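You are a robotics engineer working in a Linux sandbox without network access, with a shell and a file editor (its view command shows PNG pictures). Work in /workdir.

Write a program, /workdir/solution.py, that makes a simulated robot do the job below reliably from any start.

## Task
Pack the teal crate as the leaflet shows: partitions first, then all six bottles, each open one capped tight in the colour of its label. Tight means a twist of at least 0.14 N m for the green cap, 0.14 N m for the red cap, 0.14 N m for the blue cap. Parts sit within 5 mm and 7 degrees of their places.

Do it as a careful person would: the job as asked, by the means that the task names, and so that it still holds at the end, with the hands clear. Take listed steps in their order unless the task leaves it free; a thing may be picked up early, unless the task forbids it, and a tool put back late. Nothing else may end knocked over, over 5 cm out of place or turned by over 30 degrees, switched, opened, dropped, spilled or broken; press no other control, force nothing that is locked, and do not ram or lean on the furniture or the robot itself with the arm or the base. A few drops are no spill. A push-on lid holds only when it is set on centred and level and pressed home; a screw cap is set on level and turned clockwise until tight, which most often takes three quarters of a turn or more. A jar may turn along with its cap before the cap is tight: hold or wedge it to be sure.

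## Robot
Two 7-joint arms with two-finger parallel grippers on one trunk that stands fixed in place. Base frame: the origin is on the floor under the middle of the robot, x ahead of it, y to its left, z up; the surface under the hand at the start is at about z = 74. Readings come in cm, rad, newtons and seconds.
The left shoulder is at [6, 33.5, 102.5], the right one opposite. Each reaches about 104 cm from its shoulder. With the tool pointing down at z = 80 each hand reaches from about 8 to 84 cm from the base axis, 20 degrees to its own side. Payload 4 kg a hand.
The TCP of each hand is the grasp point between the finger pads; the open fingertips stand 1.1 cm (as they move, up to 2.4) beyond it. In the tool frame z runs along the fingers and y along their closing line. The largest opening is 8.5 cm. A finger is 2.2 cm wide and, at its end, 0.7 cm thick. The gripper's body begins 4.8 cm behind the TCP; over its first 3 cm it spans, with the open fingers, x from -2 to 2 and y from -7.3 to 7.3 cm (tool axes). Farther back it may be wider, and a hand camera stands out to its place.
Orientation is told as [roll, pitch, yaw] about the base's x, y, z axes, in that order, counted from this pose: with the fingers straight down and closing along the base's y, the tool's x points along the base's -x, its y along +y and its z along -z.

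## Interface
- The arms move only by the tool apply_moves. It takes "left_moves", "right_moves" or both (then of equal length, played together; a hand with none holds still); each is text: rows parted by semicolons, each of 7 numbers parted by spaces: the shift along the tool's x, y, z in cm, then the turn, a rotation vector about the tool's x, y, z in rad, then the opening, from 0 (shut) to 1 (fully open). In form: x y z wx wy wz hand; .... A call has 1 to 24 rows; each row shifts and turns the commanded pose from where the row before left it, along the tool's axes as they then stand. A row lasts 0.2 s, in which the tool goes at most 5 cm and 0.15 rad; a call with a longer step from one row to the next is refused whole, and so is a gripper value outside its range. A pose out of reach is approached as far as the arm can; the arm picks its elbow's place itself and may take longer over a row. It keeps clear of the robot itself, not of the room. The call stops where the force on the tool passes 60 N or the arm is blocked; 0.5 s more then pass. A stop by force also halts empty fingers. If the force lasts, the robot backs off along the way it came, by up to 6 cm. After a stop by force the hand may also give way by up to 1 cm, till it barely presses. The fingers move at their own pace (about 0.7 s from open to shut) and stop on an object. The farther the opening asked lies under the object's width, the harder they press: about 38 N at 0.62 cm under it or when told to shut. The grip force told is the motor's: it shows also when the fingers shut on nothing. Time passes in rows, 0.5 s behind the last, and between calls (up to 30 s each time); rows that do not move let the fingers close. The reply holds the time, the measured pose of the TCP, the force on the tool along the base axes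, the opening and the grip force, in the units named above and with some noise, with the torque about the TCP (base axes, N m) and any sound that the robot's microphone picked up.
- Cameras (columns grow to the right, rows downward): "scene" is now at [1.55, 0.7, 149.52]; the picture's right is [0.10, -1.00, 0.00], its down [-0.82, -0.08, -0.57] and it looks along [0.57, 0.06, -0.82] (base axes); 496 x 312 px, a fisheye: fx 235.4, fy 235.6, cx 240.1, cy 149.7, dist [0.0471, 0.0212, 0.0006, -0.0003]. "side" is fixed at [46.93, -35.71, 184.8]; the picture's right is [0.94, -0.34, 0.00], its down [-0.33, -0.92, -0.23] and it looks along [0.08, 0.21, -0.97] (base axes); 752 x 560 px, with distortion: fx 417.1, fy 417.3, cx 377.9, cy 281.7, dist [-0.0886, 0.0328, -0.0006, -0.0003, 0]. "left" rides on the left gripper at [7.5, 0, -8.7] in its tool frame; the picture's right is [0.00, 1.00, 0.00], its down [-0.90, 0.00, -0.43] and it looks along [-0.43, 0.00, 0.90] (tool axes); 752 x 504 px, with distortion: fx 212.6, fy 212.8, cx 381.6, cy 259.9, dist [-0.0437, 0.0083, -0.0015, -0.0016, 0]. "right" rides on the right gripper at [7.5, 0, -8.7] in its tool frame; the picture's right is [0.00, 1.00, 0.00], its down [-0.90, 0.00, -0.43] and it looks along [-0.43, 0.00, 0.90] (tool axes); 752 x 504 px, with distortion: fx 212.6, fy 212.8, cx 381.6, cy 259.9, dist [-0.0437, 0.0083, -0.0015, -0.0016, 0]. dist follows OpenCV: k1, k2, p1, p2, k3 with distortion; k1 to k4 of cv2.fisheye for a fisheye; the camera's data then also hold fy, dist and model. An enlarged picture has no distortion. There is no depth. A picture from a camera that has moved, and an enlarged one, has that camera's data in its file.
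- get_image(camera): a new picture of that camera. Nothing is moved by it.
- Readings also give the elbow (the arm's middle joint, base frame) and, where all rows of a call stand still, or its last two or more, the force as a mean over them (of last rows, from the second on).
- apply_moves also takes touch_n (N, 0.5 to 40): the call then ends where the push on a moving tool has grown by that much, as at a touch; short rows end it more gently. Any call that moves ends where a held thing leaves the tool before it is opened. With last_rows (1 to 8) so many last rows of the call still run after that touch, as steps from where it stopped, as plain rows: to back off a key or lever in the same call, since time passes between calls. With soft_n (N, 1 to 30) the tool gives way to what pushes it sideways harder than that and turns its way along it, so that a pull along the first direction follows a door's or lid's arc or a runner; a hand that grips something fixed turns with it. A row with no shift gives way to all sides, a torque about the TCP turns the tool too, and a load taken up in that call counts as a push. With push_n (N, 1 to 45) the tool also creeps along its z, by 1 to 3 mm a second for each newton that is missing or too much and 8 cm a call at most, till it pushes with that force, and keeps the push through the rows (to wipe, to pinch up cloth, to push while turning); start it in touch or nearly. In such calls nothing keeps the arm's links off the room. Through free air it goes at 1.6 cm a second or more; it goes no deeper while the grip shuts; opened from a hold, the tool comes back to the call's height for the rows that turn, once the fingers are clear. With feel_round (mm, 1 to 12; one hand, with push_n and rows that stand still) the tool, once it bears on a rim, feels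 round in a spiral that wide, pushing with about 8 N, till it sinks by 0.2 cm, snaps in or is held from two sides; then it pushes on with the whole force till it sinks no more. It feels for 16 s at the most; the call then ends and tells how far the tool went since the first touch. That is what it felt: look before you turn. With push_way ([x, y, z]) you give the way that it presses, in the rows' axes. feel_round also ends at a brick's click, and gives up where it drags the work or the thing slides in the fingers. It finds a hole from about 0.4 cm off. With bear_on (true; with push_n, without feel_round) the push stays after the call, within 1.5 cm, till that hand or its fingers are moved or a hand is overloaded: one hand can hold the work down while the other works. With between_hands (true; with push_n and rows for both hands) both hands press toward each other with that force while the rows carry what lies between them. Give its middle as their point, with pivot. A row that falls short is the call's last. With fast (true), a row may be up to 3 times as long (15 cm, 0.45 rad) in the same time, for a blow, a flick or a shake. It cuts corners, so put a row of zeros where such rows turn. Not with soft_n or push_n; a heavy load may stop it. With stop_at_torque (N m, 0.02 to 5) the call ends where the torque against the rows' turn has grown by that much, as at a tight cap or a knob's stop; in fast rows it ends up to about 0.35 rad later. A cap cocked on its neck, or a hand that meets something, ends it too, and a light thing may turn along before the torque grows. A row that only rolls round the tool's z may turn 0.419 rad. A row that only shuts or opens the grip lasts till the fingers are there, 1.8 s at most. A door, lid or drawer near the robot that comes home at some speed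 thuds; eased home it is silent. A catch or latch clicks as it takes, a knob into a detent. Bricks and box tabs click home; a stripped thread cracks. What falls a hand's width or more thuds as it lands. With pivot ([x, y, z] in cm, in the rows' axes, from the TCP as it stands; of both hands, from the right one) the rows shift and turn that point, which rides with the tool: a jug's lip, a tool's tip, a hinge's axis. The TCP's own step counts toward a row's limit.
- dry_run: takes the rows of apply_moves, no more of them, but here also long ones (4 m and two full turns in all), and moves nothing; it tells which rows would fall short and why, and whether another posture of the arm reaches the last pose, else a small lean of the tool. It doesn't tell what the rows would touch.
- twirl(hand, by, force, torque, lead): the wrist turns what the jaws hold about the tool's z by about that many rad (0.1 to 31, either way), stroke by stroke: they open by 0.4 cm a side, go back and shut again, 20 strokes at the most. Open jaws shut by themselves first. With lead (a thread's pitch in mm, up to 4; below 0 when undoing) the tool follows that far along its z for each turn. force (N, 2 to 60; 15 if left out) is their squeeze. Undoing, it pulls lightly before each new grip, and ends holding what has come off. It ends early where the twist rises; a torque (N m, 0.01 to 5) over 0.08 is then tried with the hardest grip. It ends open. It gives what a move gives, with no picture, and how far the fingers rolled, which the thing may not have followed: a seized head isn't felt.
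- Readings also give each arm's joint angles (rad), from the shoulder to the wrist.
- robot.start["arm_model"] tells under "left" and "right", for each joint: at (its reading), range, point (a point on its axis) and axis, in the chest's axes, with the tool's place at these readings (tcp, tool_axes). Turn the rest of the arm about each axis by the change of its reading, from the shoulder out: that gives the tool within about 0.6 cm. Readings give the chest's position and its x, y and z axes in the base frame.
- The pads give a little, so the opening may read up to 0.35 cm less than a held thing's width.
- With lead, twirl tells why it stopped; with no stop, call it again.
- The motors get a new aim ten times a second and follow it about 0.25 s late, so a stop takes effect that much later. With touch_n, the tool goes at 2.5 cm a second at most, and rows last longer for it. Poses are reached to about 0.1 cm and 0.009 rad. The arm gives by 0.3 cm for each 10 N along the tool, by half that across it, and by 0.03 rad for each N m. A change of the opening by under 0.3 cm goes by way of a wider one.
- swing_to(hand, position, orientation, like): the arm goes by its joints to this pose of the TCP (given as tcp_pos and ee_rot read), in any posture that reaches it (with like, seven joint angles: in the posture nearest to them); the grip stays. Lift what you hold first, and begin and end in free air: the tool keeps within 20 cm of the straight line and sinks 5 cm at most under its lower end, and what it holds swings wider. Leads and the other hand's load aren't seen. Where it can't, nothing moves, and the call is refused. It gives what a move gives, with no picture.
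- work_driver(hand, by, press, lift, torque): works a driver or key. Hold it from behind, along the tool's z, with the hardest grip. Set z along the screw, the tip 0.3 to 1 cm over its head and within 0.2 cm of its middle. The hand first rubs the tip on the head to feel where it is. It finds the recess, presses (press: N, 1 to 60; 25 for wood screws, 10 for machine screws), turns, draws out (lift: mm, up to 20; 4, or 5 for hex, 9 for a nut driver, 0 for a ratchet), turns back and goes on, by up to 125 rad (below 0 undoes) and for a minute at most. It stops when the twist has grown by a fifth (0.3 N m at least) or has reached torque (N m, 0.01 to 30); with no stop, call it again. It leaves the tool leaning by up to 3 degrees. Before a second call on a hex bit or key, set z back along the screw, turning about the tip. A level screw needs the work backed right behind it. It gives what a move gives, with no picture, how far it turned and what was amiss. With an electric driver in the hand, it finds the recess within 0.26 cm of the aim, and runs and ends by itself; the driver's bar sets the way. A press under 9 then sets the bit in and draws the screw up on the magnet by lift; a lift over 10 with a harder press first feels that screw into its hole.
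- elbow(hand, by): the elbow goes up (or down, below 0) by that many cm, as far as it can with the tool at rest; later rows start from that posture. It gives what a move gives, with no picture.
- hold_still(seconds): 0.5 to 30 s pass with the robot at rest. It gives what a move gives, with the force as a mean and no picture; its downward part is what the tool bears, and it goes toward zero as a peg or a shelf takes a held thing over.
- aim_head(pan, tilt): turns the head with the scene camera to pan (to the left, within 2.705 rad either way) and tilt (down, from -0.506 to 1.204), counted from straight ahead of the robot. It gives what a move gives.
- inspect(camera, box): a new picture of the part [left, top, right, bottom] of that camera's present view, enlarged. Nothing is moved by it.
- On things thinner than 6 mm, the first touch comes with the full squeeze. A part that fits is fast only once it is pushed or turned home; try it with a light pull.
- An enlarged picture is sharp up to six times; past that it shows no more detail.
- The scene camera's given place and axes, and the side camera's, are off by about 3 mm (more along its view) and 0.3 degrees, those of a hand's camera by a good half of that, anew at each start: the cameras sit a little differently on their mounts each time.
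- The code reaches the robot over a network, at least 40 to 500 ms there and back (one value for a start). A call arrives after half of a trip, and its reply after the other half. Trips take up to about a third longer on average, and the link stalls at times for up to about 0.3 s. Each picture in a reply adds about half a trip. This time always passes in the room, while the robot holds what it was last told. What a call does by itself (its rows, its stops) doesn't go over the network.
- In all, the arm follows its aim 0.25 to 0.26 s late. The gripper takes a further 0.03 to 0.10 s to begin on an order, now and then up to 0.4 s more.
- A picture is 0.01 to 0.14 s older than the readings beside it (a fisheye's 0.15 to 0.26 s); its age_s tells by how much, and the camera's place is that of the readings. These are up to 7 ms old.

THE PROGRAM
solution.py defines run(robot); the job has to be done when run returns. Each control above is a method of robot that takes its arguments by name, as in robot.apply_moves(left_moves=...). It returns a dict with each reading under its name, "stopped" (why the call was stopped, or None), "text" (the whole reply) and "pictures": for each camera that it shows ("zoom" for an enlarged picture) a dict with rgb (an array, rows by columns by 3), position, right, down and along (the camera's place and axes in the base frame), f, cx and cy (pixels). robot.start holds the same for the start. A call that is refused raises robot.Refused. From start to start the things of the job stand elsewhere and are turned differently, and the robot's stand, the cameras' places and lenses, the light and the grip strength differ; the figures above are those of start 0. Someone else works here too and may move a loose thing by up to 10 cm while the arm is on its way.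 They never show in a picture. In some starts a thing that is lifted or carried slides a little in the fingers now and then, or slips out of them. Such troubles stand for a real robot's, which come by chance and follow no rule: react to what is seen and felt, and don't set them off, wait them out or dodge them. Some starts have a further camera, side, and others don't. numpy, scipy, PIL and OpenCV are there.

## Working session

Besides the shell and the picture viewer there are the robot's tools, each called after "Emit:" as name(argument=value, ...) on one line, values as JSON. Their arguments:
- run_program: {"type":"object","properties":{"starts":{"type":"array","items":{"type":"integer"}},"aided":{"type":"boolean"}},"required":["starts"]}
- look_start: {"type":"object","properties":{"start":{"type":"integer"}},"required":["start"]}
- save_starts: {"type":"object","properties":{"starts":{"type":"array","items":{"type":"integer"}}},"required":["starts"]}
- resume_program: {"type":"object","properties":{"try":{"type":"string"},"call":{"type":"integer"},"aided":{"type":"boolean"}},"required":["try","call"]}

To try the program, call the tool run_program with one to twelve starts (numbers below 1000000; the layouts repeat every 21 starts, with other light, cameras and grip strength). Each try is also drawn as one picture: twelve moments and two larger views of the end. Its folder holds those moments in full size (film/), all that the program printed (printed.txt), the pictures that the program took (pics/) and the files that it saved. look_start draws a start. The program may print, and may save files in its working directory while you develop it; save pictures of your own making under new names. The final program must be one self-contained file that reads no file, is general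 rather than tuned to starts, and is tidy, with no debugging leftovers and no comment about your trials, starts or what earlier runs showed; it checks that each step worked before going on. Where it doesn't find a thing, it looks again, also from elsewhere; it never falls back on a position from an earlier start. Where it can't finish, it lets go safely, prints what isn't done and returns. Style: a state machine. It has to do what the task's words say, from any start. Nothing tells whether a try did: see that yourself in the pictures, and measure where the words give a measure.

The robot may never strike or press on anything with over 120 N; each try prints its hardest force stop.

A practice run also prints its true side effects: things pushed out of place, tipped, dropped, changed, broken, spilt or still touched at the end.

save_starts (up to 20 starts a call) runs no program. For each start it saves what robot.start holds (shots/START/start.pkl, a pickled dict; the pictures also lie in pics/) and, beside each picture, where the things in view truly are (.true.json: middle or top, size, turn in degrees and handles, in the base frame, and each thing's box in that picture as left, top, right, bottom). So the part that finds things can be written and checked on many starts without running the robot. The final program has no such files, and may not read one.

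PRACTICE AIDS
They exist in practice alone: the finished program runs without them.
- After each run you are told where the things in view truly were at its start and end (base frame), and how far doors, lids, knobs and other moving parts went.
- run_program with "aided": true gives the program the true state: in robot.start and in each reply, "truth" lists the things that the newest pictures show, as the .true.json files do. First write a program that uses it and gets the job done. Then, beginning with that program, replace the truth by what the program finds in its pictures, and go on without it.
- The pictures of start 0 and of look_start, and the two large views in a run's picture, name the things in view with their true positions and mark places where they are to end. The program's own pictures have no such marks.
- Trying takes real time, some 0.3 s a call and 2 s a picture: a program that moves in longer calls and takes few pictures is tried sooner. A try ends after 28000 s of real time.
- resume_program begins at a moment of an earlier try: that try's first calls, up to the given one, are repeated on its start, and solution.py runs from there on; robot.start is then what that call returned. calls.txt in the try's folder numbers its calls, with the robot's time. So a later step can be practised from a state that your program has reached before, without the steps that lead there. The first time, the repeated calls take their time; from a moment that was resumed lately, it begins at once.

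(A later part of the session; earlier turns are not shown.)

```bash
cd /workdir && cat src/2_arm.py && cat src/4_plan.py
```

```text
# -------------------------------------------------------------------------------------------------- arms

class Arm:
    """One arm: its readings, its moves, and a model of its joints to rehearse moves with."""

    TO_TOOL = np.array([-1.0, 1.0, -1.0])       # from the hand's axes to those of the rows
    UPRIGHT = np.array([0.0, 0.5, 0.0, 1.3, 0.0, np.pi - 1.8, 0.0])
    WRIST = 30.95                               # from the TCP to the wrist

    def __init__(self, robot, name, readings):
        self.robot, self.name, self.readings = robot, name, readings
        self.side = 1 if name == "left" else -1
        model = readings["arm_model"][name]
        chest = np.eye(4)
        chest[:3, :3], chest[:3, 3] = np.transpose(readings["chest axes"]), readings["chest position"]
        self.zero, self.limits = np.array(model["at"]), np.array(model["range"])
        self.points = carried(chest, np.array(model["point"]))
        self.axes = np.array(model["axis"]) @ chest[:3, :3].T
        self.axes /= norm(self.axes)[:, None]
        self.end = np.eye(4)
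        self.end[:3, :3], self.end[:3, 3] = np.transpose(model["tool_axes"]) * self.TO_TOOL, model["tcp"]
        self.end = chest @ self.end
        self.shoulder = self.points[1]
        self.aim = self.unwound(self.reading("tcp_pos", "ee_rot"), self.joints)
        self.opening = FULL_OPENING
        self.load = self.hold = None            # the thing in the hand, and the hand's frame in that thing's frame
        self.grasp = None                       # how it was taken, and the way to put it down
        self.rest = self.unwound([40.0, 44.0 * self.side, TABLE + 36, 0.0, -0.4, -1.0 * self.side])
        self.rest_joints = self.posture(self.rest)

    # Readings

    def reading(self, *names):
        return np.hstack([self.readings[f"{self.name}_{name}"] for name in names])

    @property
    def joints(self):
        return self.reading("joint angles")

    @property
    def width(self):
        return self.reading("grip_width")[0]

    @property
    def pose(self):
        return self.near_aim(self.reading("tcp_pos", "ee_rot"))

    @property
    def holding(self):
        """Whether the fingers stand as far apart as the load is wide."""
        return bool(self.load) and abs(self.width - self.grasp.width) < (0.17 if self.grasp.width < 1 else 0.35)

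    def near_aim(self, poses):
        """The same poses with their yaw within half a turn of the present aim."""
        return np.concatenate([poses[..., :5], self.aim[5] + wrapped(poses[..., 5:] - self.aim[5])], -1)

    def unwound(self, poses, joints=None):
        """The same poses with the yaw that keeps the last joint within its range, or that goes with its angle."""
        poses = np.array(poses, float)
        out = poses[..., :3] - self.shoulder
        middle = np.arctan2(out[..., 1], out[..., 0]) + np.pi - (0 if joints is None else self.side * joints[6])
        poses[..., 5] = middle + wrapped(poses[..., 5] - middle)
        return poses

    # Model

    def chain(self, joints):
        """For each set of joint angles: the hand's frame, and a point on each joint's axis and its direction."""
        total = np.tile(np.eye(4), (len(joints), 1, 1))
        points, axes = np.empty((2, len(joints), 7, 3))
        for index, (point, axis) in enumerate(zip(self.points, self.axes)):
            points[:, index], axes[:, index] = total[:, :3, :3] @ point + total[:, :3, 3], total[:, :3, :3] @ axis
            step = np.tile(np.eye(4), (len(joints), 1, 1))
            step[:, :3, :3] = Rotation.from_rotvec(np.outer(joints[:, index] - self.zero[index], axis)).as_matrix()
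            step[:, :3, 3] = point - step[:, :3, :3] @ point
            total = total @ step
        return total @ self.end, points, axes

    def links(self, joints):
        """Points along the arm from its shoulder to its gripper, for each set of joint angles."""
        points = self.chain(joints.reshape(-1, 7))[1][:, (1, 3, 5, 6)]
        points = [points[:, :-1] + share * np.diff(points, axis=1) for share in np.linspace(0, 1, 6)]
        return np.concatenate(points, 1).reshape(joints.shape[:-1] + (-1, 3))

    def follow(self, joints, goals):
        """One step of least joint motion towards the goal frames, and how far off they were."""
        hand, points, axes = self.chain(joints)
        jacobian = np.concatenate([np.cross(axes, hand[:, None, :3, 3] - points) / 100, axes], 2)
        turn = Rotation.from_matrix(goals[:, :3, :3] @ np.swapaxes(hand[:, :3, :3], 1, 2)).as_rotvec()
        error = np.hstack([(goals[:, :3, 3] - hand[:, :3, 3]) / 100, turn])
        weights = np.linalg.solve(np.swapaxes(jacobian, 1, 2) @ jacobian + 3e-5 * np.eye(6), error[..., None])
        return joints + np.clip((jacobian @ weights)[..., 0], -0.5, 0.5), 100 * norm(error)

    def rehearse(self, routes, joints=None):
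        """Plays routes of poses through, from the given joint angles or else from an elbow-up posture.

        Returns the joint angles at each pose and each route's strain, infinite where the arm cannot follow.
        """
        count = len(routes)
        from_upright = joints is None
        joints = np.tile(self.UPRIGHT if from_upright else joints, (count, 1))
        last = self.unwound(pose_of(self.chain(joints[:1])[0]), joints[0])
        postures, room = [], np.full((count, 7), np.inf)
        for goal in np.swapaxes(routes, 0, 1):
            way = goal - last
            steps = int(max(norm(way[:, :3]).max() / 7, abs(way[:, 3:]).max() / 0.35)) + 1
            for share in np.append(np.arange(1, steps + 1) / steps, [1, 1]):
                goals = frame(last + share * way)
                joints, miss = self.follow(self.follow(joints, goals)[0], goals)
                if postures or (not from_upright and share > 0.3) or share == 1:
                    room = np.minimum(room, np.minimum(joints - self.limits[:, 0], self.limits[:, 1] - joints))
            room[miss > 0.1] = 0
            postures.append(joints)
            last = goal
        strain = 12 * (np.maximum(0.5 - room, 0) ** 2).sum(1)
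        return np.stack(postures, 1), np.where(room.min(1) > 0.13, strain, np.inf)

    def posture(self, pose):
        """Joint angles for the pose, with the elbow up."""
        postures, strain = self.rehearse(pose[None, None])
        if np.isinf(strain[0]):
            raise Trouble(f"the {self.name} hand does not reach {pose[:3].round()}")
        return postures[0, 0]

    def aloft(self, poses, rise=0.0):
        """The poses at a height from which the arm may swing, and higher by at least the given rise."""
        return self.eased(lifted(poses, np.maximum(ALOFT - poses[..., 2], rise)))

    def overhead(self, pose):
        """The pose at a height from which the arm may swing with a load."""
        return self.eased(lifted(pose, max(OVERHEAD - pose[2], 0)))

    def eased(self, poses, reach=70.5):
        """The poses, tipped outwards about the TCP as far as it takes to bring the wrist within reach."""
        frames = frame(poses)
        out = frames[..., :3, 3] - self.shoulder
        axis = np.cross(out, (0, 0, 1))
        axis /= norm(axis)[..., None]
        for _ in range(40):
            too_far = norm(out + self.WRIST * frames[..., :3, 2]) > reach
            if not too_far.any():
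                break
            tip = Rotation.from_rotvec((0.02 * too_far[..., None] * axis).reshape(-1, 3)).as_matrix()
            frames[..., :3, :3] = tip.reshape(frames.shape[:-2] + (3, 3)) @ frames[..., :3, :3]
        result = pose_of(frames)
        result[..., 5] = poses[..., 5] + wrapped(result[..., 5] - poses[..., 5])
        return result

    # Moves

    def call(self, control, **arguments):
        reply = getattr(self.robot, control)(**arguments)
        self.readings.update(reply)
        if self.load:
            self.load.frame = frame(self.pose) @ np.linalg.inv(self.hold)
        return reply

    def move(self, *poses, pace=2.5, spin=0.13, opening=None, **options):
        """Goes through the poses by so many cm and rad a row (pace may be one for each). Tells why it stopped."""
        path = [self.aim]
        for pose, step in zip(poses, np.broadcast_to(pace, len(poses))):
            way = pose - path[-1]
            count = int(max(norm(way[:3]) / step, norm(way[3:]) / spin)) + 1
            path += list(path[-1] + np.outer(np.arange(1, count + 1) / count, way))
        if opening is not None:
            self.opening = opening
        frames = frame(path)
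        steps = np.linalg.inv(frames[:-1]) @ frames[1:]
        rows = np.column_stack([steps[:, :3, 3] * self.TO_TOOL,
                                Rotation.from_matrix(steps[:, :3, :3]).as_rotvec() * self.TO_TOOL,
                                np.full(len(steps), self.opening / FULL_OPENING)])
        for first in range(0, len(rows), 24):
            text = ";".join(" ".join(f"{value:.5f}" for value in row) for row in rows[first:first + 24])
            stopped = self.call("apply_moves", **{f"{self.name}_moves": text}, **options)["stopped"]
            self.aim = path[min(first + 24, len(rows))]
            if stopped:
                self.resync(path[first:first + 25])
                return stopped
        if "push_n" in options or norm((self.pose - self.aim)[:3]) > 0.6:
            self.aim = self.pose
        return None

    def resync(self, path):
        """Takes the measured pose, which lies somewhere on the path, as the aim."""
        self.aim = min(path, key=lambda pose: abs(wrapped(pose[5] - self.pose[5])))
        self.aim = self.pose

    def go(self, *poses, **options):
        """A move through free air that has to arrive."""
        stopped = self.move(*poses, **options)
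        if stopped or norm((self.pose - poses[-1])[:3]) > 1.0:
            raise Trouble(f"the {self.name} hand did not get through: {stopped or 'out of reach'}")

    def settle(self, pose, tolerance=0.05):
        """Goes to the pose and takes out what error is left."""
        self.go(pose, pace=1.0)
        for _ in range(3):
            self.wait()
            error = pose - self.pose
            if norm(error[:3]) + 5 * norm(error[3:]) < 2 * tolerance:
                break
            self.move(self.aim + 0.8 * error)
            self.aim = np.array(pose)

    def take(self, thing, grasp):
        """Shuts the fingers on the thing."""
        self.grip(0)
        self.load, self.grasp, self.hold = thing, grasp, grasp.hold
        if not self.holding:
            raise Trouble(f"the fingers of the {self.name} hand shut to {self.width} cm")

    def grip(self, opening):
        return self.move(self.aim, opening=opening)

    def wait(self, seconds=0.5):
        self.call("hold_still", seconds=seconds)

    def halfway(self, joints):
        """The posture halfway to the given one, raised so that the hand does not sag."""
        postures = np.linspace(self.joints, joints, 3)
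        hands, points, axes = self.chain(postures)
        sag = max(hands[::2, 2, 3].mean() - hands[1, 2, 3], 0)
        rises = np.cross(axes[1], hands[1, :3, 3] - points[1])[:, 2]
        return np.clip(postures[1] + sag * rises / (rises @ rises), *(self.limits + (0.1, -0.1)).T)

    def swing(self, pose, joints):
        """Goes by the joints to the pose, into the posture next to the given one; in stages if that is refused."""
        for _ in range(6):
            joints = self.follow(joints[None], frame(pose)[None])[0][0]
        try:
            self.call("swing_to", hand=self.name, position=pose[:3].tolist(),
                      orientation=wrapped(pose[3:]).tolist(), like=joints.tolist())
        except self.robot.Refused as refusal:
            if abs(joints - self.joints).max() < 0.5:
                raise Trouble(f"the {self.name} arm cannot swing there: {refusal}")
            stage = self.halfway(joints)
            self.swing(pose_of(self.chain(stage[None])[0][0]), stage)
            self.swing(pose, joints)
        self.aim = self.unwound(pose, self.joints)
        if norm((self.pose - self.aim)[:3]) > 1.0:
            self.aim = self.unwound(self.pose, self.joints)
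            raise Trouble(f"the {self.name} arm did not end its swing")

# ---------------------------------------------------------------------------------------------- planning

YAWS = np.arange(24) * TURN / 24
WIDE = {"plate": 2.6, "bottle": 6.0, "cap": 5.4}        # opening with which a thing is approached
SKIM = {"plate": 9.0, "bottle": 3.0, "cap": 2.5}      # how high over the bare table a thing is carried
STRIDE = 2.0                                            # from one pose to the next on its way
SLACK = 0.75                                            # how much wider than a thing the fingers let go of it
SHOULDER_WIDTH, SHOULDER_HEIGHT = 3.45, 11.14           # where a bottle is held against the twist of its cap


def holds_of(thing):
    """Ways to hold a thing, as frames of the hand in the thing's frame, and what speaks against each."""
    tips = fingertips(thing.width)
    if thing.kind == "plate":
        offsets = (0.0,) if thing.length > 3 * PITCH - 1 else (-PITCH / 2, PITCH / 2)
        offset, lean = grid(offsets, np.radians((0, -15, 15, -28, 28, -40, 40))).T
        pinch = at(x=offset, z=PLATE_HEIGHT - 1.9 + 1.6 * abs(lean), pitch=-lean)
    elif thing.kind == "bottle":
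        lean = np.radians((0, 10, 18, 26, 34, 42, 50))
        pinch = at(z=12.9 + 0.9 * lean, pitch=-lean)
    else:
        lean = np.radians((0, -8, 8, -16, 16, -24, 24, -32))
        pinch = at(z=0.3 + 1.1 * np.sin(abs(lean)) + 0.8 * np.cos(lean), pitch=-lean)
    return pinch @ at(z=tips - 0.8), 4 * lean ** 2 + 0.5 * abs(lean)


def stands_of(thing, base, may_tip):
    """The frames that are as good as the given one for the thing, and what speaks against each."""
    if thing.kind != "plate":
        return at(*base[:3, 3], yaw=YAWS), np.zeros(len(YAWS))
    yaw, tip = grid((0, np.pi), (0, -0.05, 0.05, -0.1, 0.1, -0.15, 0.15, -0.2, 0.2) if may_tip else [0]).T
    return base @ at(z=0.7, roll=tip, yaw=yaw) @ at(z=-0.7), 60 * tip ** 2 + 80 * np.maximum(abs(tip) - 0.1, 0)


def crowding(poses, opening, obstacles):
    gaps = clearance(poses, opening, obstacles)
    return np.where(gaps > 0, 4 * np.maximum(1 - gaps, 0) ** 2, np.inf)


def descents(arm, stands, holds, rise):
    """For each stand and hold: the hand's pose aloft over the stand, a given rise above it, and at it."""
    low = arm.unwound(pose_of(stands @ holds).reshape(-1, 6))
    near = low.copy()
    near[:, :3] += rise * np.broadcast_to(stands, (stands @ holds).shape)[..., :3, 2].reshape(-1, 3)
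    return np.stack([arm.aloft(near, 10 - rise), near, low], 1)


def rate_descents(arm, routes, opening, obstacles, joints=None):
    postures, cost = arm.rehearse(routes, joints)
    possible = np.isfinite(cost)
    if possible.any():
        low, above = routes[possible, -1], routes[possible, -2]
        cost[possible] += np.max([crowding(poses, opening, obstacles) for poses in (low, (low + above) / 2, above)], 0)
    return postures, cost


def pick_routes(arm, thing, stands, holds):
    routes = descents(arm, stands, holds, rise=4.2)
    if thing.kind == "plate":
        routes[:, 1] = arm.eased(routes[:, 1], reach=72.0)
    return routes


def place_routes(arm, thing, seats, holds):
    return descents(arm, seats, holds, rise=entry_height(thing) + 0.6)


def entry_height(thing):
    """How far above its seat a thing comes into the crate or onto its bottle."""
    return 14.0 - CAP_HOME if thing.kind == "cap" else CRATE_RIM - CRATE_FLOOR


def strokes(yaws, cost, limit=3.0):
    """For poses round a cap: how many steps a hand can turn clockwise from each, and their mean cost."""
    order = np.argsort(yaws)
    counts, total = np.zeros(len(yaws), int), np.array(cost)
    for before, index in zip(order, order[1:]):
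        if max(cost[before], cost[index]) < cost.min() + limit:
            counts[index], total[index] = counts[before] + 1, total[before] + cost[index]
    return counts, total / (counts + 1)


def rate_places(arm, thing, routes, obstacles, joints=None):
    """The cost of each route to a seat, for one hold; a cap also needs room to be turned."""
    cost = rate_descents(arm, routes, thing.width + SLACK, obstacles, joints)[1]
    if thing.kind == "cap":
        for part in np.split(np.arange(len(routes)), len(routes) // len(YAWS)):
            counts, mean = strokes(routes[part, -1, 5], cost[part])
            cost[part] = np.where(counts >= 3, mean + 8 / np.maximum(counts, 1), np.inf)
    return cost


@dataclass
class Grasp:
    cost: float
    arm: Arm
    hold: np.ndarray            # the hand in the frame of the thing
    width: float                # of the thing between the fingers
    opening: float              # with which they come
    route: np.ndarray           # poses on the way to the thing, the last of them round it
    joints: np.ndarray          # the posture at the first of them


def cheapest(plans):
    return min((plan for plan in plans if plan and np.isfinite(plan.cost)), key=lambda plan: plan.cost, default=None)


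def plan_transfer(arms, thing, seat, things):
    """The best hand and grasp to bring a thing from where it is to the seat, or None."""
    holds, hold_cost = holds_of(thing)
    stands, stand_cost = stands_of(thing, thing.frame, may_tip=True)
    seats = stands_of(thing, seat, may_tip=False)[0]
    plans = []
    for arm in arms:
        picks = pick_routes(arm, thing, stands[None], holds[:, None])
        pick_cost = rate_descents(arm, picks, WIDE[thing.kind], skins(things, thing))[1].reshape(len(holds), -1)
        pick_cost += stand_cost
        if np.isinf(pick_cost).all():
            continue
        places = place_routes(arm, thing, seats[None], holds[:, None])
        place_cost = rate_places(arm, thing, places, skins(things, thing, thing.bottle)).reshape(len(holds), -1)
        picks, places = picks.reshape(len(holds), -1, 3, 6), places.reshape(len(holds), -1, 3, 6)
        total = (hold_cost[:, None, None] + pick_cost[:, :, None] + place_cost[:, None]
                 + 0.08 * abs(picks[:, :, None, 2, 5] - places[:, None, :, 2, 5]))
        hold, stand, place = np.unravel_index(np.argsort(total, axis=None)[:60], total.shape)
        postures, strain = arm.rehearse(np.hstack([picks[hold, stand][:, (0, 1, 2, 1, 0)], places[hold, place]]))
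        cost = total[hold, stand, place] + strain
        best = cost.argmin()
        plans.append(Grasp(cost[best], arm, holds[hold[best]], thing.width, WIDE[thing.kind],
                           picks[hold[best], stand[best]], postures[best, 0]))
    return cheapest(plans)


def way_round(arm, goal, things):
    """The corners of a short way for the arm's load to the goal that leads over as few things as it can."""
    start, hazard = arm.load.position[:2], np.zeros((400, 400), np.float32)
    for thing in sorted(things, key=lambda thing: thing.skin()[:, 2].max()):
        points = thing.skin()
        cv2.fillConvexPoly(hazard, cv2.convexHull(np.int32(2 * points[:, :2] + (0, 200))), points[:, 2].max() - TABLE)
    size = 17 + 2 * int(0.6 * arm.load.length)
    hazard = cv2.dilate(hazard, cv2.getStructuringElement(cv2.MORPH_ELLIPSE, (size, size)))
    nodes = grid(np.arange(44, 82, 3), np.arange(-54, 50, 3))
    reach = max(norm([start, goal] - arm.shoulder[:2]).max(), 66)
    nodes = nodes[(norm(nodes - start) + norm(nodes - goal) < norm(goal - start) + 22)
                  & (norm(nodes - arm.shoulder[:2]) < reach + 1)]
    nodes = np.vstack([start, goal, nodes])
    legs = nodes - nodes[:, None]
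    cells = np.int32(2 * (nodes[:, None, None] + np.linspace(0, 1, 40)[:, None] * legs[:, :, None]) + (0, 200))
    cost = norm(legs) * (1 + hazard[cells[..., 1], cells[..., 0]].mean(2)) + 2
    onward, corners = dijkstra(cost, indices=1, return_predecessors=True)[1], [0]
    while corners[-1] != 1:
        corners.append(onward[corners[-1]])
    return nodes[corners]


def way_over(arm, corners, yaw, obstacles):
    """Poses that carry the arm's load along the corners and to the yaw, and its height over the table in each.

    The load stays low wherever it can, so that it comes to no harm if it slips.
    """
    load = arm.load
    x, y = np.vstack([corners[:1]] + [np.linspace(start, end, int(norm(end - start) / STRIDE) + 2)[1:]
                                      for start, end in zip(corners, corners[1:])]).T
    yaws = np.linspace(arm.aim[5], yaw, len(x))

    def poses():
        result = pose_of(at(x, y, TABLE + heights, yaw=yaws - pose_of(arm.hold)[5]) @ arm.hold)
        result[:, 5] = yaws + wrapped(result[:, 5] - yaws)
        return arm.eased(result, reach=72.7)

    around = carried(np.linalg.inv(at(x, y, TABLE, yaw=yaws)), obstacles)
    near = np.hypot(np.maximum(abs(around[..., 0]) - load.length / 2, 0), around[..., 1]) < (1.6 if load.length else 3.3)
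    heights = np.maximum((near * (around[..., 2] + (2.2 if load.length else 1.5))).max(1), SKIM[load.kind])
    cramped = heights < CLEAR - TABLE
    while cramped.any():
        cramped[cramped] = clearance(poses()[cramped], load.width, obstacles) < 1.0
        heights += 2 * cramped
        cramped &= heights < CLEAR - TABLE
    heights = ndimage.grey_closing(ndimage.maximum_filter1d(heights, 3), 5)
    return poses(), heights


def plan_carry(arm, route, things):
    """Poses that bring the arm's load over the end of the route, with its heights, or None if the arm cannot."""
    others = [thing for thing in things if thing.frame is not None and thing is not arm.load]
    corners = way_round(arm, (frame(route[-1]) @ np.linalg.inv(arm.hold))[:2, 3], others)
    for corners in (corners, corners[[0, -1]]):
        poses, heights = way_over(arm, corners, route[-1, 5], skins(others))
        if np.isfinite(arm.rehearse(np.vstack([poses[::2], poses[-1:], route[1:]])[None], arm.joints)[1][0]):
            return poses, heights
    return None


def plan_delivery(arm, seat, things):
    """The best route that sets the arm's load on the seat, and the poses and heights on the way there."""
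    load = arm.load
    routes = place_routes(arm, load, stands_of(load, seat, may_tip=False)[0], arm.hold)
    cost = rate_places(arm, load, routes, skins(things, load, load.bottle), arm.joints)
    cost += 0.08 * abs(routes[:, 2, 5] - arm.aim[5])
    for best in np.argsort(cost)[:min(4, np.isfinite(cost).sum())]:
        way = plan_carry(arm, routes[best], things)
        if way:
            return routes[best], *way
    raise Trouble("the hand cannot bring it to its place")


def lookout(arm, point, turn, height, back=0.0):
    """A pose over the point; with a turn of 0 the camera is on the side of the shoulder, with pi beyond the point."""
    out = point[:2] - arm.shoulder[:2]
    yaw = np.arctan2(out[1], out[0]) + turn
    spot = point[:2] - 2 * out / norm(out) - back * np.array([np.cos(yaw), np.sin(yaw)])
    return arm.eased(np.array([*spot, TABLE + height, 0, 0, yaw]))


def over_mouth(arm, bottle, camera):
    """A pose, at the arm's present yaw, that puts the camera (a point in the hand's frame) over the bottle."""
    pose = np.array([*bottle.position + (0, 0, 19.5), 0, 0, arm.aim[5]])
    for _ in range(3):
        pose[:2] += bottle.position[:2] - carried(frame(arm.eased(pose)), camera[None])[0, :2]
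    return arm.eased(pose)


def about_axis(pose, point, angles):
    """The pose turned by each of the angles about the upright axis through the point."""
    angles = np.asarray(angles, float)
    result = pose_of(at(*point, yaw=angles) @ at(*-np.asarray(point)) @ frame(pose))
    result[..., 5] = pose[5] + angles
    return result


def steps(first, last):
    """Angles from one to the other, a row apart."""
    return np.linspace(first, last, int(abs(last - first) / 0.13) + 2)[1:]


def free_turn(arm, point, way, obstacles):
    """How far the hand can turn from where it is, the given way round the upright axis through the point."""
    arc = about_axis(arm.aim, point, way * YAWS[1:])
    routes = arc[np.minimum.outer(*[np.arange(len(arc))] * 2)]
    cost = rate_descents(arm, routes, 2 * CAP_RADIUS + SLACK, obstacles, arm.joints)[1]
    return way * YAWS[1] * np.cumprod(cost < 5).sum()


def closeness(candidates, other):
    """What speaks against each set of link points for being near those of the other arm."""
    apart = norm(candidates[:, :, None] - other).min((1, 2))
    return np.where(apart > 12, 0.1 * np.maximum(17 - apart, 0) ** 2, np.inf)


@dataclass
class Tightening:
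    cost: float
    holder: Arm
    holder_route: np.ndarray    # poses high beside the bottle, beside it, and round its shoulder
    holder_joints: np.ndarray
    turner: Arm
    turner_route: np.ndarray    # poses high above the cap, just above it, and round it where a stroke begins
    turner_joints: np.ndarray
    stroke: float


def side_routes(arm, foot, outwards):
    """Routes that take a bottle in the crate by its shoulder from outside, and what speaks against each."""
    skew, lean, upturned = grid((0, -0.2, 0.2, -0.5, 0.5, -0.85, 0.85, -1.2, 1.2), np.radians((82, 75)), (0, 1)).T
    heading = np.arctan2(-outwards[1], -outwards[0]) + skew
    back = -4.5 * np.column_stack([np.cos(heading), np.sin(heading), np.zeros((len(heading), 4))])
    low = arm.unwound(pose_of(at(*foot[:2], foot[2] + SHOULDER_HEIGHT, pitch=lean * (2 * upturned - 1),
                                 yaw=heading + np.pi * upturned) @ at(z=1.8)))
    high = lifted(low + back, 12.5)
    high[:, 4] *= 0.6
    from_behind = 20 * np.maximum(-np.cos(heading) - 0.2, 0)
    return np.stack([high, low + back, low], 1), abs(skew) + upturned + from_behind


def plan_tightening(arms, cap, foot, outwards, obstacles):
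    """The best way for one hand to hold the bottle at the foot from the side while the other turns its cap."""
    holds, hold_cost = holds_of(cap)
    plans = []
    for holder, turner in itertools.permutations(arms):
        sides, side_cost = side_routes(holder, foot, outwards)
        side_postures, strain = rate_descents(holder, sides, SHOULDER_WIDTH + 1.0, obstacles)
        side_links = holder.links(side_postures)
        side_cost += strain + closeness(side_links.reshape(len(sides), -1, 3), turner.links(turner.rest_joints))
        tops = pick_routes(turner, cap, at(*foot[:2], foot[2] + CAP_HOME + 0.2, yaw=YAWS)[None], holds[:, None])
        top_postures, top_cost = rate_descents(turner, tops, cap.width + SLACK, obstacles)
        top_cost += np.repeat(hold_cost, len(YAWS))
        possible = np.isfinite(top_cost)
        for side in np.argsort(side_cost)[:4]:
            if np.isinf(side_cost[side]) or not possible.any():
                break
            hand = carried(frame(sides[side, 2]), hand_skin(SHOULDER_WIDTH))
            cost = top_cost + closeness(turner.links(top_postures[:, 2]), side_links[side, 2])
            cost[possible] += crowding(tops[possible, 2], cap.width + SLACK, hand)
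            for part, count in itertools.product(np.split(np.arange(len(tops)), len(holds)), (2, 3, 4)):
                order = part[np.argsort(tops[part, 2, 5])]
                worst = np.lib.stride_tricks.sliding_window_view(cost[order], count + 1).max(1)
                top = order[worst.argmin() + count]
                plans.append(Tightening(side_cost[side] + worst.min() + 3 / count,
                                        holder, sides[side], side_postures[side, 0],
                                        turner, tops[top], top_postures[top, 0], count * YAWS[1]))
    return cheapest(plans)
```

```bash
cd /workdir && cat src/4b_rescue.py
```

```text
# -------------------------------------------------------------------------- planning for what has fallen

GAPE = 1.4                      # how much wider than a fallen thing the fingers come
STEEPEST = np.radians(63)       # how far a hand may lean down at the table


@dataclass
class Rescue:
    cost: float
    pick: Grasp
    landing: Grasp              # the hand that brings the thing upright, to the table or to its seat
    giving: Grasp = None        # both hands in mid-air, if the thing has to pass from one to the other
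    taking: Grasp = None


def all_holds(thing):
    """All sorts of holds on a thing: for each sort the width, the hand's frames in the thing's, and how insecure each is."""
    if thing.kind == "plate":
        offsets = (0, -PITCH / 2, PITCH / 2, 1.5 - thing.length / 2, thing.length / 2 - 1.5)
        x, z, pitch, flip = grid(offsets, (1.6, 4.4), YAWS, (0, np.pi)).T
        tips = [(thing.width, at(x, 0, z, pitch=pitch) @ at(z=-0.8, yaw=flip), 0 * x)]
        x, face, depth, lean, flip = grid(offsets, (-1, 1), (0.3, 0.7, 1.3), (0, -0.35, 0.35), (0, np.pi)).T
        tips += [(PLATE_HEIGHT - 0.15, at(x, 0, PLATE_HEIGHT / 2, roll=face * np.pi / 2)
                  @ at(z=1.1 * np.sin(abs(lean)) - depth, pitch=lean, yaw=flip), (1 + 3 * abs(lean)) / depth - 1)]
    else:
        pitch, yaw = grid(YAWS, np.arctan2(*thing.frame[2, 1::-1]) + YAWS[::2]).T
        spots = ((thing.width, 13.3, 0.8), (4.5, 6.5, 1.2)) if thing.kind == "bottle" else (
            (thing.width, 0.8, 0.1), (thing.width, 0.8, 0.5))
        tips = [(width, at(z=z, pitch=pitch, yaw=yaw) @ at(z=-depth), 0 * yaw) for width, z, depth in spots]
    return [(width, frames @ at(z=fingertips(width)), risk) for width, frames, risk in tips]


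def lean_of(hands):
    return np.arccos(np.clip(hands[..., 2, 2], -1, 1))


def off_centre(place, thing, holds):
    """What speaks against each hold for the twist that the thing's weight has on it."""
    return 0.04 * norm((place @ holds)[..., :2, 3] - (place @ at(z=thing.height / 2))[:2, 3]) ** 2


def plan_picks(arms, thing, things):
    """The best ways to take the thing as it lies."""
    picks = []
    for arm, (width, holds, risk) in itertools.product(arms, all_holds(thing)):
        lowest = carried(thing.frame @ holds, hand_skin(width, spacing=100))[..., 2].min(1)
        possible = (lean_of(thing.frame @ holds) < STEEPEST) & (lowest > TABLE - 0.2)
        holds = holds[possible]
        if len(holds):
            routes = descents(arm, thing.frame @ holds, np.eye(4), rise=4.5)
            postures, cost = rate_descents(arm, routes, width + GAPE, skins(things))
            cost += risk[possible] + 2 * lean_of(thing.frame @ holds) ** 2 + off_centre(thing.frame, thing, holds)
            cost += np.where(lean_of(holds) < STEEPEST, lean_of(holds) ** 2, 5)
            picks += [Grasp(cost[index], arm, holds[index], width, width + GAPE, routes[index], postures[index, 0])
                      for index in np.argsort(cost)[:10] if np.isfinite(cost[index])]
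    return sorted(picks, key=lambda pick: pick.cost)


def plan_landing(arm, thing, hold, width, seat, things):
    """The best way to bring a partition that is held so to its seat, or anything else to a bare spot of the table."""
    obstacles = skins(things, thing)
    if thing.round:
        spots = grid(np.arange(47, 68, 3), np.arange(-40, 36, 3))
        room = np.minimum(norm(spots[:, None] - obstacles[:, :2]).min(1), 11)
        spot = spots[(norm(spots - (54, 14 * arm.side)) - 8 * room).argmin()]
        routes = descents(arm, at(*spot, TABLE, yaw=YAWS), hold, rise=3.0)
    else:
        routes = place_routes(arm, thing, stands_of(thing, seat, may_tip=False)[0], hold)
    postures, cost = rate_descents(arm, routes, width + SLACK, obstacles)
    best = cost.argmin()
    cost = cost[best] + off_centre(np.eye(4), thing, hold) * 3 + 2 * lean_of(hold) ** 2
    return Grasp(cost, arm, hold, width, width + GAPE, routes[best], postures[best, 0])


def second_holds(thing, pick):
    """The best holds from above, with their widths, that keep clear of the thing and of the hand that has it."""
    far_up = at(z=2 * OVERHEAD)
    first = np.vstack([carried(far_up @ pick.hold @ at(z=back), hand_skin(opening, spacing=0.7))
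                       for back, opening in ((0, pick.width), (0, pick.opening), (2, pick.opening), (5, pick.opening))])
    obstacles = np.vstack([first, carried(far_up @ np.linalg.inv(thing.frame), thing.skin())])
    width, holds, _ = all_holds(thing)[thing.kind == "cap"]
    holds = holds[lean_of(holds) < 0.8]
    cost = 3 * off_centre(np.eye(4), thing, holds) + 2 * lean_of(holds) ** 2
    cost += np.max([crowding(pose_of(far_up @ holds @ at(z=back)), width + GAPE, obstacles) for back in (0, 2, 5)], 0)
    return [(cost[index], holds[index], width) for index in np.argsort(cost)[:5] if np.isfinite(cost[index])]


def plan_meeting(thing, pick, landing, things):
    """Where in mid-air the thing best passes from the hand that picks it up to the one that lands it."""
    random = np.random.default_rng(thing.failures)
    spots = at(*random.uniform((44, -8, OVERHEAD), (58, 8, OVERHEAD + 3), (4000, 3)).T)
    spots[:, :3, :3] = Rotation.random(len(spots), random).as_matrix()
    spots = spots @ at(z=-thing.height / 2)
    cost = np.zeros(len(spots))
    for grasp in (pick, landing):
        poses = pose_of(spots @ grasp.hold)
        cost += 2 * norm((spots @ grasp.hold)[:, :3, 2] - (-0.3, 0.75 * grasp.arm.side, 0.6)) ** 2
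        cost[(abs(poses[:, 3]) > 2) | (abs(poses[:, 4]) > 1.2)] = np.inf
    likely = np.argsort(cost)[:150]
    cost, ways = cost[likely], []
    for grasp in (pick, landing):
        routes = descents(grasp.arm, spots[likely] @ grasp.hold, np.eye(4), rise=9.0)[:, 1:]
        postures, strain = rate_descents(grasp.arm, routes, grasp.opening, skins(things, thing))
        links = grasp.arm.links(postures)
        cost += strain + np.where(links[..., 2].min((1, 2)) > CLEAR + 8, 0, np.inf)
        ways.append((routes, postures, links[:, 1]))
    cost += [closeness(one[None], other)[0] for one, other in zip(ways[0][2], ways[1][2])]
    best = cost.argmin()
    return [replace(grasp, cost=cost[best], route=routes[best], joints=postures[best, 0])
            for grasp, (routes, postures, _) in zip((pick, landing), ways)]


def plan_rescue(arms, thing, seat, things):
    """The best way to get the thing upright, with one hand or else with both, or None."""
    picks, plans = plan_picks(arms, thing, things), []
    for pick in [pick for pick in picks if lean_of(pick.hold) < STEEPEST][:12]:
        landing = plan_landing(pick.arm, thing, pick.hold, pick.width, seat, things)
        plans.append(Rescue(pick.cost + landing.cost, pick, landing))
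    for pick in picks:
        if cheapest(plans) and cheapest(plans).cost < pick.cost + 8:
            break
        other = arms[pick.arm is arms[0]]
        landing = cheapest(replace(landing, cost=landing.cost + cost) for cost, hold, width in second_holds(thing, pick)
                           for landing in [plan_landing(other, thing, hold, width, seat, things)])
        if landing:
            giving, taking = plan_meeting(thing, pick, landing, things)
            plans.append(Rescue(pick.cost + landing.cost + giving.cost / 2 + 3, pick, landing, giving, taking))
    return cheapest(plans)


def plan_shove(arms, thing, things):
    """The best way to push the thing into the open with shut fingers, along the table or over the holder, or None."""
    obstacles, skin, plans = skins(things, thing), thing.skin(), []
    skew, aside, level = grid(YAWS[::2], (0, -1.2, 1.2), (0.05, 2.4)).T
    lines = at(*thing.middle[:2, 3], TABLE + level, yaw=pose_of(thing.frame)[5] + skew) @ at(y=aside)
    ahead, across, above = np.moveaxis(carried(np.linalg.inv(lines), skin), 2, 0)
    struck = (abs(across) < 0.9) & (above > 0.1)
    lines = lines @ at(x=np.where(struck, ahead, 0).min(1) - 2.2)
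    gaps = KDTree(obstacles).query(skin + np.multiply.outer(np.linspace(1, 8, 6), lines[:, :3, 0])[:, :, None])[0]
    line_cost = 80 * np.exp(-gaps).mean((0, 2)) + 3 * abs(np.sin(skew)) + abs(aside) + level
    line, pitch, yaw = grid(np.flatnonzero(struck.any(1)), (0, -0.4, 0.4), YAWS[::3]).T
    line = line.astype(int)
    hands = at(z=1.1 * np.sin(abs(pitch)), pitch=pitch, yaw=yaw) @ at(z=fingertips(0))
    for arm in arms:
        routes = descents(arm, lines[line], hands, rise=4.0)
        postures, cost = rate_descents(arm, routes, 0, skins(things))
        pushes = routes[:, 2:] + np.pad(lines[line, :3, 0], ((0, 0), (0, 3)))[:, None] * [[2], [6]]
        cost += rate_descents(arm, pushes, 0, obstacles)[1] + line_cost[line] + abs(pitch)
        best = cost.argmin()
        plans.append(Grasp(cost[best], arm, None, 0, 0, np.vstack([routes[best], pushes[best, -1]]), postures[best, 0]))
    return cheapest(plans)
```

```bash
cd /workdir && cat src/3b_eyes.py && cat src/3_sight.py | head -150
```

```text
def ring_middle(picture, point):
    """Where, near the point, lies the middle of the rings that a bottle's mouth shows from straight above."""
    offsets = np.arange(-0.6, 0.61, 0.03)
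    middles = point + grid(offsets, offsets, [0])
    rings = np.array([ring(radius, 0, 28) for radius in np.arange(0.7, 1.7, 0.035)])
    colours = picture.read(cv2.GaussianBlur(picture.rgb, None, 1.5), middles[:, None, None] + rings)[0]
    steps = np.tanh(15 * np.diff(colours, axis=1)).mean(2)
    return middles[(steps ** 2).sum((1, 2)).argmax()]


# The least score with which a thing counts as found, the same where it is expected and seen steeply from above,
# and how far from a frame its outline is looked for.
SURE = {"leaflet": 0.15, "crate": 0.3, "holder": 0.2, "plate": 0.3, "bottle": 0.14, "cap": 0.22}
LIKELY = {"crate": 0.2, "holder": 0.2, "plate": 0.15, "bottle": 0.055, "cap": 0.16}
SPREAD = {"leaflet": (0.6, 0.6, 0, 0, 0, 0.04), "crate": (0.6, 0.6, 0, 0, 0, 0.06), "holder": (0.6, 0.6, 0, 0, 0, 0.06),
          "plate": (0.3, 0.1, 0, 0, 0, 0.005), "bottle": (0.4, 0.4, 0, 0, 0, 0), "cap": (0.4, 0.4, 0, 0, 0, 0)}
SEATED = 0.42                   # the least score with which a partition counts as down in the crate
WORKSPACE = (38, 94), (-64, 58)


def places(thing, reach=None):
    """Frames on the table, all over it or within reach of the thing, so close together that none is missed."""
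    step = 1.2 if thing.round else 2.0
    if reach is None:
        xs, ys = (np.arange(*span, step) for span in WORKSPACE)
    else:
        xs, ys = thing.position[:2, None] + step * np.arange(-(reach // step), reach // step + 1)
    yaw = -np.pi / 2 if thing.frame is None else pose_of(thing.frame)[5]
    x, y, yaw = grid(xs, ys, [0] if thing.round else yaw + np.arange(-6, 6) * np.pi / 12).T
    return at(x, y, TABLE, yaw=yaw)


class Eyes:
    """Takes the pictures and keeps the things' frames up to date."""

    def __init__(self, robot, arms, things):
        self.robot, self.arms, self.things = robot, {arm.name: arm for arm in arms}, things
        self.lenses = dict(robot.start["pictures"])
        self.mounts = {arm.name: np.linalg.inv(frame(arm.pose)) @ camera_frame(self.lenses[arm.name]) for arm in arms}
        self.corrections = {arm.name: np.eye(4) for arm in arms}
        self.head_shift = np.zeros(3)
        self.table_colours = {}
        robot.aim_head(pan=0.0, tilt=0.9)
        self.lenses["scene"] = robot.get_image(camera="scene")["pictures"]["scene"]

    # Pictures

    def box(self, camera, points):
        """The part of a camera's view in which the points lie."""
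        lens, arm = self.lenses[camera], self.arms.get(camera)
        local = carried(np.linalg.inv(frame(arm.pose) @ self.mounts[camera] if arm else camera_frame(lens)), points)
        radius = np.minimum(np.arctan2(norm(local[:, :2]), local[:, 2]), 1.2)
        if lens.get("model") != "fisheye":
            radius = np.tan(radius)
        radius *= 1 + lens["dist"][0] * radius ** 2 + lens["dist"][1] * radius ** 4
        pixels = local[:, :2] * (lens["f"] * radius / norm(local[:, :2]))[:, None] + (lens["cx"], lens["cy"])
        size = np.array(lens["rgb"].shape[1::-1]) - 1
        low = np.clip(pixels.min(0), 0, size - 40)
        return [int(value) for value in (*low, *np.clip(pixels.max(0), low + 40, size))]

    def robot_solids(self, camera):
        """The parts of the robot that may be in a camera's way."""
        solids, cube = [], grid(*[(-6, 6)] * 3)
        for name, arm in self.arms.items():
            solids += [carried(frame(arm.pose), grid(*box) * (1, side, 1))
                       for box in hand_boxes(arm.width)[:4 if name == camera else None] for side in (1, -1)]
            if name != camera:
                solids += [point + cube for point in arm.links(arm.joints)]
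        return solids

    def picture(self, camera, points):
        """An enlarged picture of the points, with its colours relative to the table's."""
        arm = self.arms.get(camera)
        data = (arm or self.arms["left"]).call("inspect", camera=camera, box=self.box(camera, points))["pictures"]["zoom"]
        place = camera_frame(data)
        if arm:
            mount = self.mounts[camera]
            place[:3, 3] = arm.pose[:3] + place[:3, :3] @ mount[:3, :3].T @ mount[:3, 3]
            place = place @ self.corrections[camera]
        else:
            place[:3, 3] += self.head_shift
        picture = Picture(data, place, self.robot_solids(camera))
        colour = picture.table_colour()
        if colour is not None:
            self.table_colours[camera] = colour
        picture.rgb /= self.table_colours.get(camera, 170.0)
        return picture

    def overview(self, camera, ys=WORKSPACE[1]):
        return self.picture(camera, grid(np.linspace(*WORKSPACE[0], 5), np.linspace(*ys, 7), (TABLE, CLEAR)))

    def head_views(self):
        return [self.overview("scene", ys) for ys in ((WORKSPACE[1][0], 6), (-10, WORKSPACE[1][1]))]

    def mask(self, pictures, thing):
        """Marks what the other things hide of the given one."""
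        solids, lookalikes = [], []
        for other in self.things:
            if other.frame is None or other is thing or other.bottle and other.packed:
                continue
            if other is not thing.bottle or not thing.packed:
                (lookalikes if other.colour == thing.colour else solids).extend(other.solids())
        for picture in pictures:
            picture.hide_behind(solids, lookalikes)

    # Calibration

    def calibrate_hand(self, arm, pictures, crate):
        """Finds how the hand's camera sits on its mount, from pictures of the crate from several sides."""
        def place(change, picture):
            return picture.camera @ np.linalg.inv(picture.camera @ frame(change[6:])) @ crate.frame @ frame(change[:6])

        self.mask(pictures, crate)
        fit = align(crate.pieces(), pictures, place, [0.3, 0.3, 0, 0, 0, 0.015] + [0.17] * 3 + [0.003] * 3)
        if fit.quality < 0.6:
            raise Trouble(f"its pictures from the {arm.name} hand do not agree")
        self.corrections[arm.name] = self.corrections[arm.name] @ frame(fit.change[6:])
        self.put(crate, crate.frame @ frame(fit.change[:6]))

    def calibrate_head(self, crate):
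        pictures = [self.picture("scene", crate.surroundings(8))]
        self.mask(pictures, crate)
        seen = seek(crate.pieces(), pictures, places(crate, 2), SPREAD["crate"])
        if seen.score > SURE["crate"]:
            self.head_shift += crate.position - seen.frame[:3, 3]

    # Finding things

    def put(self, thing, place):
        """Notes a thing's new frame; what stands in it has moved along."""
        for part in self.things:
            if part.base is thing and part.frame is not None:
                part.frame = place @ np.linalg.inv(thing.frame) @ part.frame
        thing.frame = place

    def find(self, thing, pictures, frames, least=SURE):
        """Looks for the thing near the given frames. Tells whether it is there."""
        self.mask(pictures, thing)
        return self.accept(thing, seek(thing.pieces(), pictures, frames, SPREAD[thing.kind]), least[thing.kind])

    def accept(self, thing, seen, least):
        if seen.score > least:
            self.put(thing, seen.frame)
        return seen.score > least

    def find_tumbled(self, thing, pictures, points):
        """Looks for a part that may lie any way round, at the given points. Tells whether it is there."""
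        self.mask(pictures, thing)
        if not self.accept(thing, seek_tumbled(thing, pictures, points), 1.2 * SURE[thing.kind]):
            return False
        ways = sorted((thing.frame, thing.frame @ at(z=thing.height, roll=np.pi)), key=lambda way: -way[2, 2])
        if thing.kind == "cap":
            thing.frame = ways[int(unevenness(pictures, carried(ways[0], thing.plain_patch())) > 0.22)]
        elif thing.kind == "plate":
            thing.frame = min(ways, key=lambda way: slottedness(pictures, thing, way))
        thing.rest()
        return True

    def find_plates(self, pictures, holder):
        """Finds the partitions that are not yet packed in the holder's grooves, the long one first.

        If only one of two short ones is there, it counts as the second.
        """
        def best(plate, groove):
            room = 9.6 - plate.length / 2
            x, y = grid(np.arange(-room, room, 0.2), groove + np.arange(-0.6, 0.7, 0.2)).T
            return seek(plate.pieces(), pictures, holder.frame @ at(x, y, GROOVE_FLOOR), SPREAD["plate"])

        plates = [thing for thing in self.things if thing.kind == "plate" and not thing.packed]
        for plate in plates:
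            plate.frame, plate.base = None, holder
        self.mask(pictures, plates[0])
        shorts = {groove: best(plates[-1], groove) for groove in GROOVES}
        for plate in sorted(plates[::-1], key=lambda plate: -plate.length):
            seen = {groove: best(plate, groove) for groove in shorts}
            groove = max(seen, key=lambda groove: seen[groove].score)
            if self.accept(plate, seen[groove], max(SURE["plate"], 0.7 * shorts[groove].score)):
                del shorts[groove]
            else:
                plate.lose()

    def locate(self, arm, thing):
        """Looks closely at a thing where it is thought to be, if need be with the head too. Tells whether it is there."""
        in_holder, pictures = thing.base and not thing.packed, []
        for camera in (arm.name, "scene"):
            pictures.append(self.picture(camera, thing.base.surroundings(2) if in_holder else thing.surroundings(2.5)))
            if in_holder and not self.find(thing.base, pictures, places(thing.base, 2), LIKELY):
                continue
            self.mask(pictures, thing)
            pieces, fallen = thing.pieces(), thing.fallen
            spread, pivot = (np.repeat((0.3, 0.03), 3), thing.middle) if fallen else (np.array(SPREAD[thing.kind]), None)
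            seen = [sight(pieces, pictures, thing.frame, share * spread, pivot)
                    for share in (0.5, 1.2, 3.0)[:3 if fallen else 1 + thing.round]]
            if thing.base is None and not fallen:
                seen.append(seek(pieces, pictures, places(thing, 2.5), spread))
            least = SEATED if thing.kind == "plate" and thing.packed else LIKELY[thing.kind]
            if self.accept(thing, max(seen, key=lambda sighting: sighting.score), least):
                if fallen:
                    thing.rest()
                return True
        return False

    def locate_mouth(self, arm, bottle):
        """Finds the mouth of an open bottle that stands right under the hand's camera."""
        mouth = bottle.position + (0, 0, 13.0)
        bottle.frame = at(*ring_middle(self.picture(arm.name, mouth + ring(3, 0)), mouth) - (0, 0, 13.0))

    def refresh(self, arm):
        """Looks over the table and follows the loose things that have been moved. Tells whether there were any."""
        pictures, moved = [self.overview("scene"), self.overview(arm.name)], False
        for thing in self.things:
            if thing.frame is not None and thing.base is None and thing is not arm.load and not thing.fallen:
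                self.mask(pictures, thing)
                before, frames = thing.frame, places(thing, 12)
                here, *around = colour_scores(thing.pieces(), np.vstack([before[None], frames]), pictures)
                gone = here < 0.8 * max(around) and (thing.kind != "cap" or here < 0.2)
                if gone and self.find(thing, pictures, frames):
                    moved |= distance(before, thing.frame) > 1
        return moved

    def in_hand(self, arm, hold):
        """The hand's frame in that of its load, as seen. A partition shows only its edge to the hand that holds it."""
        load, hand = arm.load, frame(arm.pose)
        cameras, swing = (self.lenses.keys() - {"side"}, 0.08) if load.kind == "plate" else ([arm.name], 0.02)
        pictures = [self.picture(camera, load.surroundings(2)) for camera in sorted(cameras)]
        self.mask(pictures, load)
        seen = sight(load.pieces(), pictures, hand @ np.linalg.inv(hold), (0.15, 0.03, 0.5, 0, swing, 0),
                     hand @ at(z=-1.4))
        return np.linalg.inv(seen.frame) @ hand

# ------------------------------------------------------------------------------------------------- sight

# Hue and its tolerance in degrees, then the ranges of saturation and brightness, with the table as white.
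COLOURS = {
    "teal": (176, 17, (0.25, 2), (0.1, 2)),
    "green": (129, 20, (0.25, 2), (0.2, 2)),
    "blue": (220, 20, (0.25, 2), (0.2, 2)),
    "red": (0, 10, (0.4, 2), (0.35, 2)),
    "yellow": (51, 12, (0.4, 2), (0.5, 2)),
    "white": (0, 180, (-1, 0.16), (0.6, 3)),
    "paper": (0, 180, (-1, 0.14), (1.15, 3)),
    "black": (0, 180, (-1, 0.14), (-1, 0.48)),
    "dark red": (2, 9, (0.27, 0.65), (0.35, 1.1)),
    "brown": (19, 10, (0.17, 0.48), (0.3, 0.8)),
    "orange": (16, 7, (0.35, 2), (0.55, 2)),
    "cream": (52, 25, (0.07, 0.22), (0.6, 1.5)),
    "gold": (44, 8, (0.3, 0.75), (0.55, 2)),
    "wood": (32, 10, (0.2, 0.55), (0.15, 1.5)),
    "tan": (34, 11, (0.12, 0.27), (0.55, 1.5)),
    "card": (38, 17, (0.1, 0.28), (0.4, 1.5)),
}


def shades(rgb):
    """Colours as two parts of chroma and a brightness."""
    red, green, blue = np.moveaxis(rgb, -1, 0)
    return red - (green + blue) / 2, 0.866 * (green - blue), np.maximum(np.maximum(red, green), blue)


def likeness(rgb, colour):
    """From 0 to 1: how well the colours match the named one."""
    def within(value, span, soft):
        return np.clip(np.minimum(value - span[0], span[1] - value) / soft + 0.7, 0, 1)

    hue, tolerance, saturation, brightness = COLOURS[colour]
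    reddish, yellowish, bright = shades(rgb)
    off_hue = abs(wrapped(np.arctan2(yellowish, reddish) - np.radians(hue)))
    return (within(np.degrees(off_hue), (-180, tolerance + 2), 8) * within(bright, brightness, 0.15)
            * within(np.hypot(reddish, yellowish) / (bright + 0.1), saturation, 0.06))


def camera_frame(data):
    result = np.eye(4)
    result[:3] = np.column_stack([data["right"], data["down"], data["along"], data["position"]])
    return result


class Picture:
    """An enlarged picture with its camera, and maps of what the robot and other things hide in it."""

    def __init__(self, data, camera, robot_solids):
        self.camera, self.focal, self.middle = camera, data["f"], np.array([data["cx"], data["cy"]])
        self.rgb = np.float32(data["rgb"])
        self.size = np.array(self.rgb.shape[1::-1])
        self.blind = self.painted(robot_solids, lambda corners: 1.0) > 0
        self.hide_behind([], [])
        self.maps = {}

    def project(self, points):
        local = (points - self.camera[:3, 3]) @ self.camera[:3, :3]
        return local[..., :2] / np.maximum(local[..., 2:], 1) * self.focal + self.middle

    def nearness(self, points):
        return 1 / (1 + norm(points[..., :2] - self.camera[:2, 3]))

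    def painted(self, solids, value):
        """A map of the highest value of the convex solids that cover each pixel."""
        image = np.zeros(self.rgb.shape[:2], np.float32)
        for corners in sorted(solids, key=value):
            if ((corners - self.camera[:3, 3]) @ self.camera[:3, 2]).min() > 0.3:
                hull = cv2.convexHull(np.int32(np.clip(self.project(corners), -3e4, 3e4)))
                cv2.fillConvexPoly(image, hull, value(corners))
        return cv2.dilate(image, np.ones((7, 7)))

    def hide_behind(self, solids, lookalikes):
        """Seen from above, a solid hides what lies lower than its top and beyond its near side.

        Where a look-alike shows, nothing can be told.
        """
        self.unclear = self.blind | (self.painted(lookalikes, lambda corners: 1.0) > 0)
        self.tops = self.painted(solids, lambda corners: corners[:, 2].max())
        self.fronts = self.painted(solids, lambda corners: self.nearness(
            np.clip(self.camera[:3, 3], corners.min(0), corners.max(0))))

    def read(self, image, points):
        """The image's values where the points show, and whether they do show."""
        pixels = np.rint(self.project(points)).astype(int)
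        inside = np.clip(pixels, 3, self.size - 4)
        place = inside[..., 1], inside[..., 0]
        hidden = (self.tops[place] > points[..., 2] + 0.45) & (self.fronts[place] > self.nearness(points))
        return image[place], (inside == pixels).all(-1) & ~hidden & ~self.unclear[place]

    def table_colour(self):
        """The colour of the bare table, or None if too little of it shows."""
        colours, shown = self.read(self.rgb, grid(np.arange(42, 86, 0.7), np.arange(-54, 48, 0.7), [TABLE]))
        bright = colours.mean(1)
        grey = shown & (np.ptp(colours, axis=1) < 0.22 * bright) & (bright > 70)
        if grey.sum() < 25:
            return None
        return np.median(colours[grey & (bright >= np.percentile(bright[grey], 40))], 0)

    def colour_map(self, colour):
        if colour not in self.maps:
            self.maps[colour] = cv2.blur(likeness(self.rgb, colour), (3, 3))
        return self.maps[colour]

    def contour(self, pieces, place):
        """Points on the outlines that show of the pieces, the way out in the picture, and the colours either side."""
        pieces = sorted(pieces, key=lambda piece: norm(carried(place, piece.corners).mean(0) - self.camera[:3, 3]))
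        polygons = []
        for piece in pieces:
            pixels = self.project(carried(place, piece.corners))
            order = cv2.convexHull(np.float32(pixels), returnPoints=False)[:, 0]
            sides = np.roll(pixels[order], -1, 0) - pixels[order]
            outwards = sides[:, ::-1] * (1, -1) / (norm(sides)[:, None] + 1e-9)
            polygons.append((piece.corners[order], norm(sides), outwards, (outwards * pixels[order]).sum(1)))
        found, names = [], np.array([piece.colour for piece in pieces])
        plain = len(set(names)) == 1
        for index, (corners, lengths, outwards, _) in enumerate(polygons):
            counts = np.clip(lengths // 4, 8 if len(lengths) == 4 else 1, 40).astype(int)
            side = np.repeat(np.arange(len(counts)), counts)
            share = np.concatenate([(np.arange(count) + 0.5) / count for count in counts])[:, None]
            points = corners[side] * (1 - share) + np.roll(corners, -1, 0)[side] * share
            shown = self.read(self.blind, carried(place, points))[1]
            beside = self.project(carried(place, points)) + 0.5 * outwards[side]
            within = np.array([(beside @ normals.T < limits).all(1) for _, _, normals, limits in polygons])
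            within[index] = False
            shown &= ~within[:None if plain else index].any(0)
            colours = np.where(within.any(0), names[within.argmax(0)], "")
            colours = np.column_stack([np.full(len(side), names[index]), colours])
            found.append((points[shown], outwards[side][shown], colours[shown]))
        return [np.concatenate(part) for part in zip(*found)]

    def edges(self, pixels, outwards, colours, reach):
        """Along a line across each outline point: how far out each step in colour lies, and how well it fits."""
        offsets = np.arange(-reach - 5.0, reach + 6)
        lines = pixels[:, None] + offsets[:, None] * outwards[:, None]
        rgb = np.mean([cv2.remap(self.rgb, np.float32(lines + shift * outwards[:, None, ::-1] * (1, -1)), None,
                                 cv2.INTER_LINEAR, borderMode=cv2.BORDER_REPLICATE) for shift in (-1.5, 0, 1.5)], 0)
        reddish, yellowish, bright = shades(rgb)
        slopes = ndimage.gaussian_filter1d([reddish, yellowish, 0.7 * rgb.mean(2)], 1.0, axis=2, order=1)
        step = np.linalg.norm(slopes, axis=0)
        before, after = np.roll(step, 1, 1), np.roll(step, -1, 1)
        peak = (step > before) & (step >= after) & (abs(offsets) <= reach)
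        like = np.zeros_like(step)
        for sign, names in zip((1, -1), colours.T):
            for colour in set(names) - {""}:
                like[names == colour] += sign * likeness(rgb[names == colour], colour)
        like = ndimage.uniform_filter1d(like, 3, axis=1)
```

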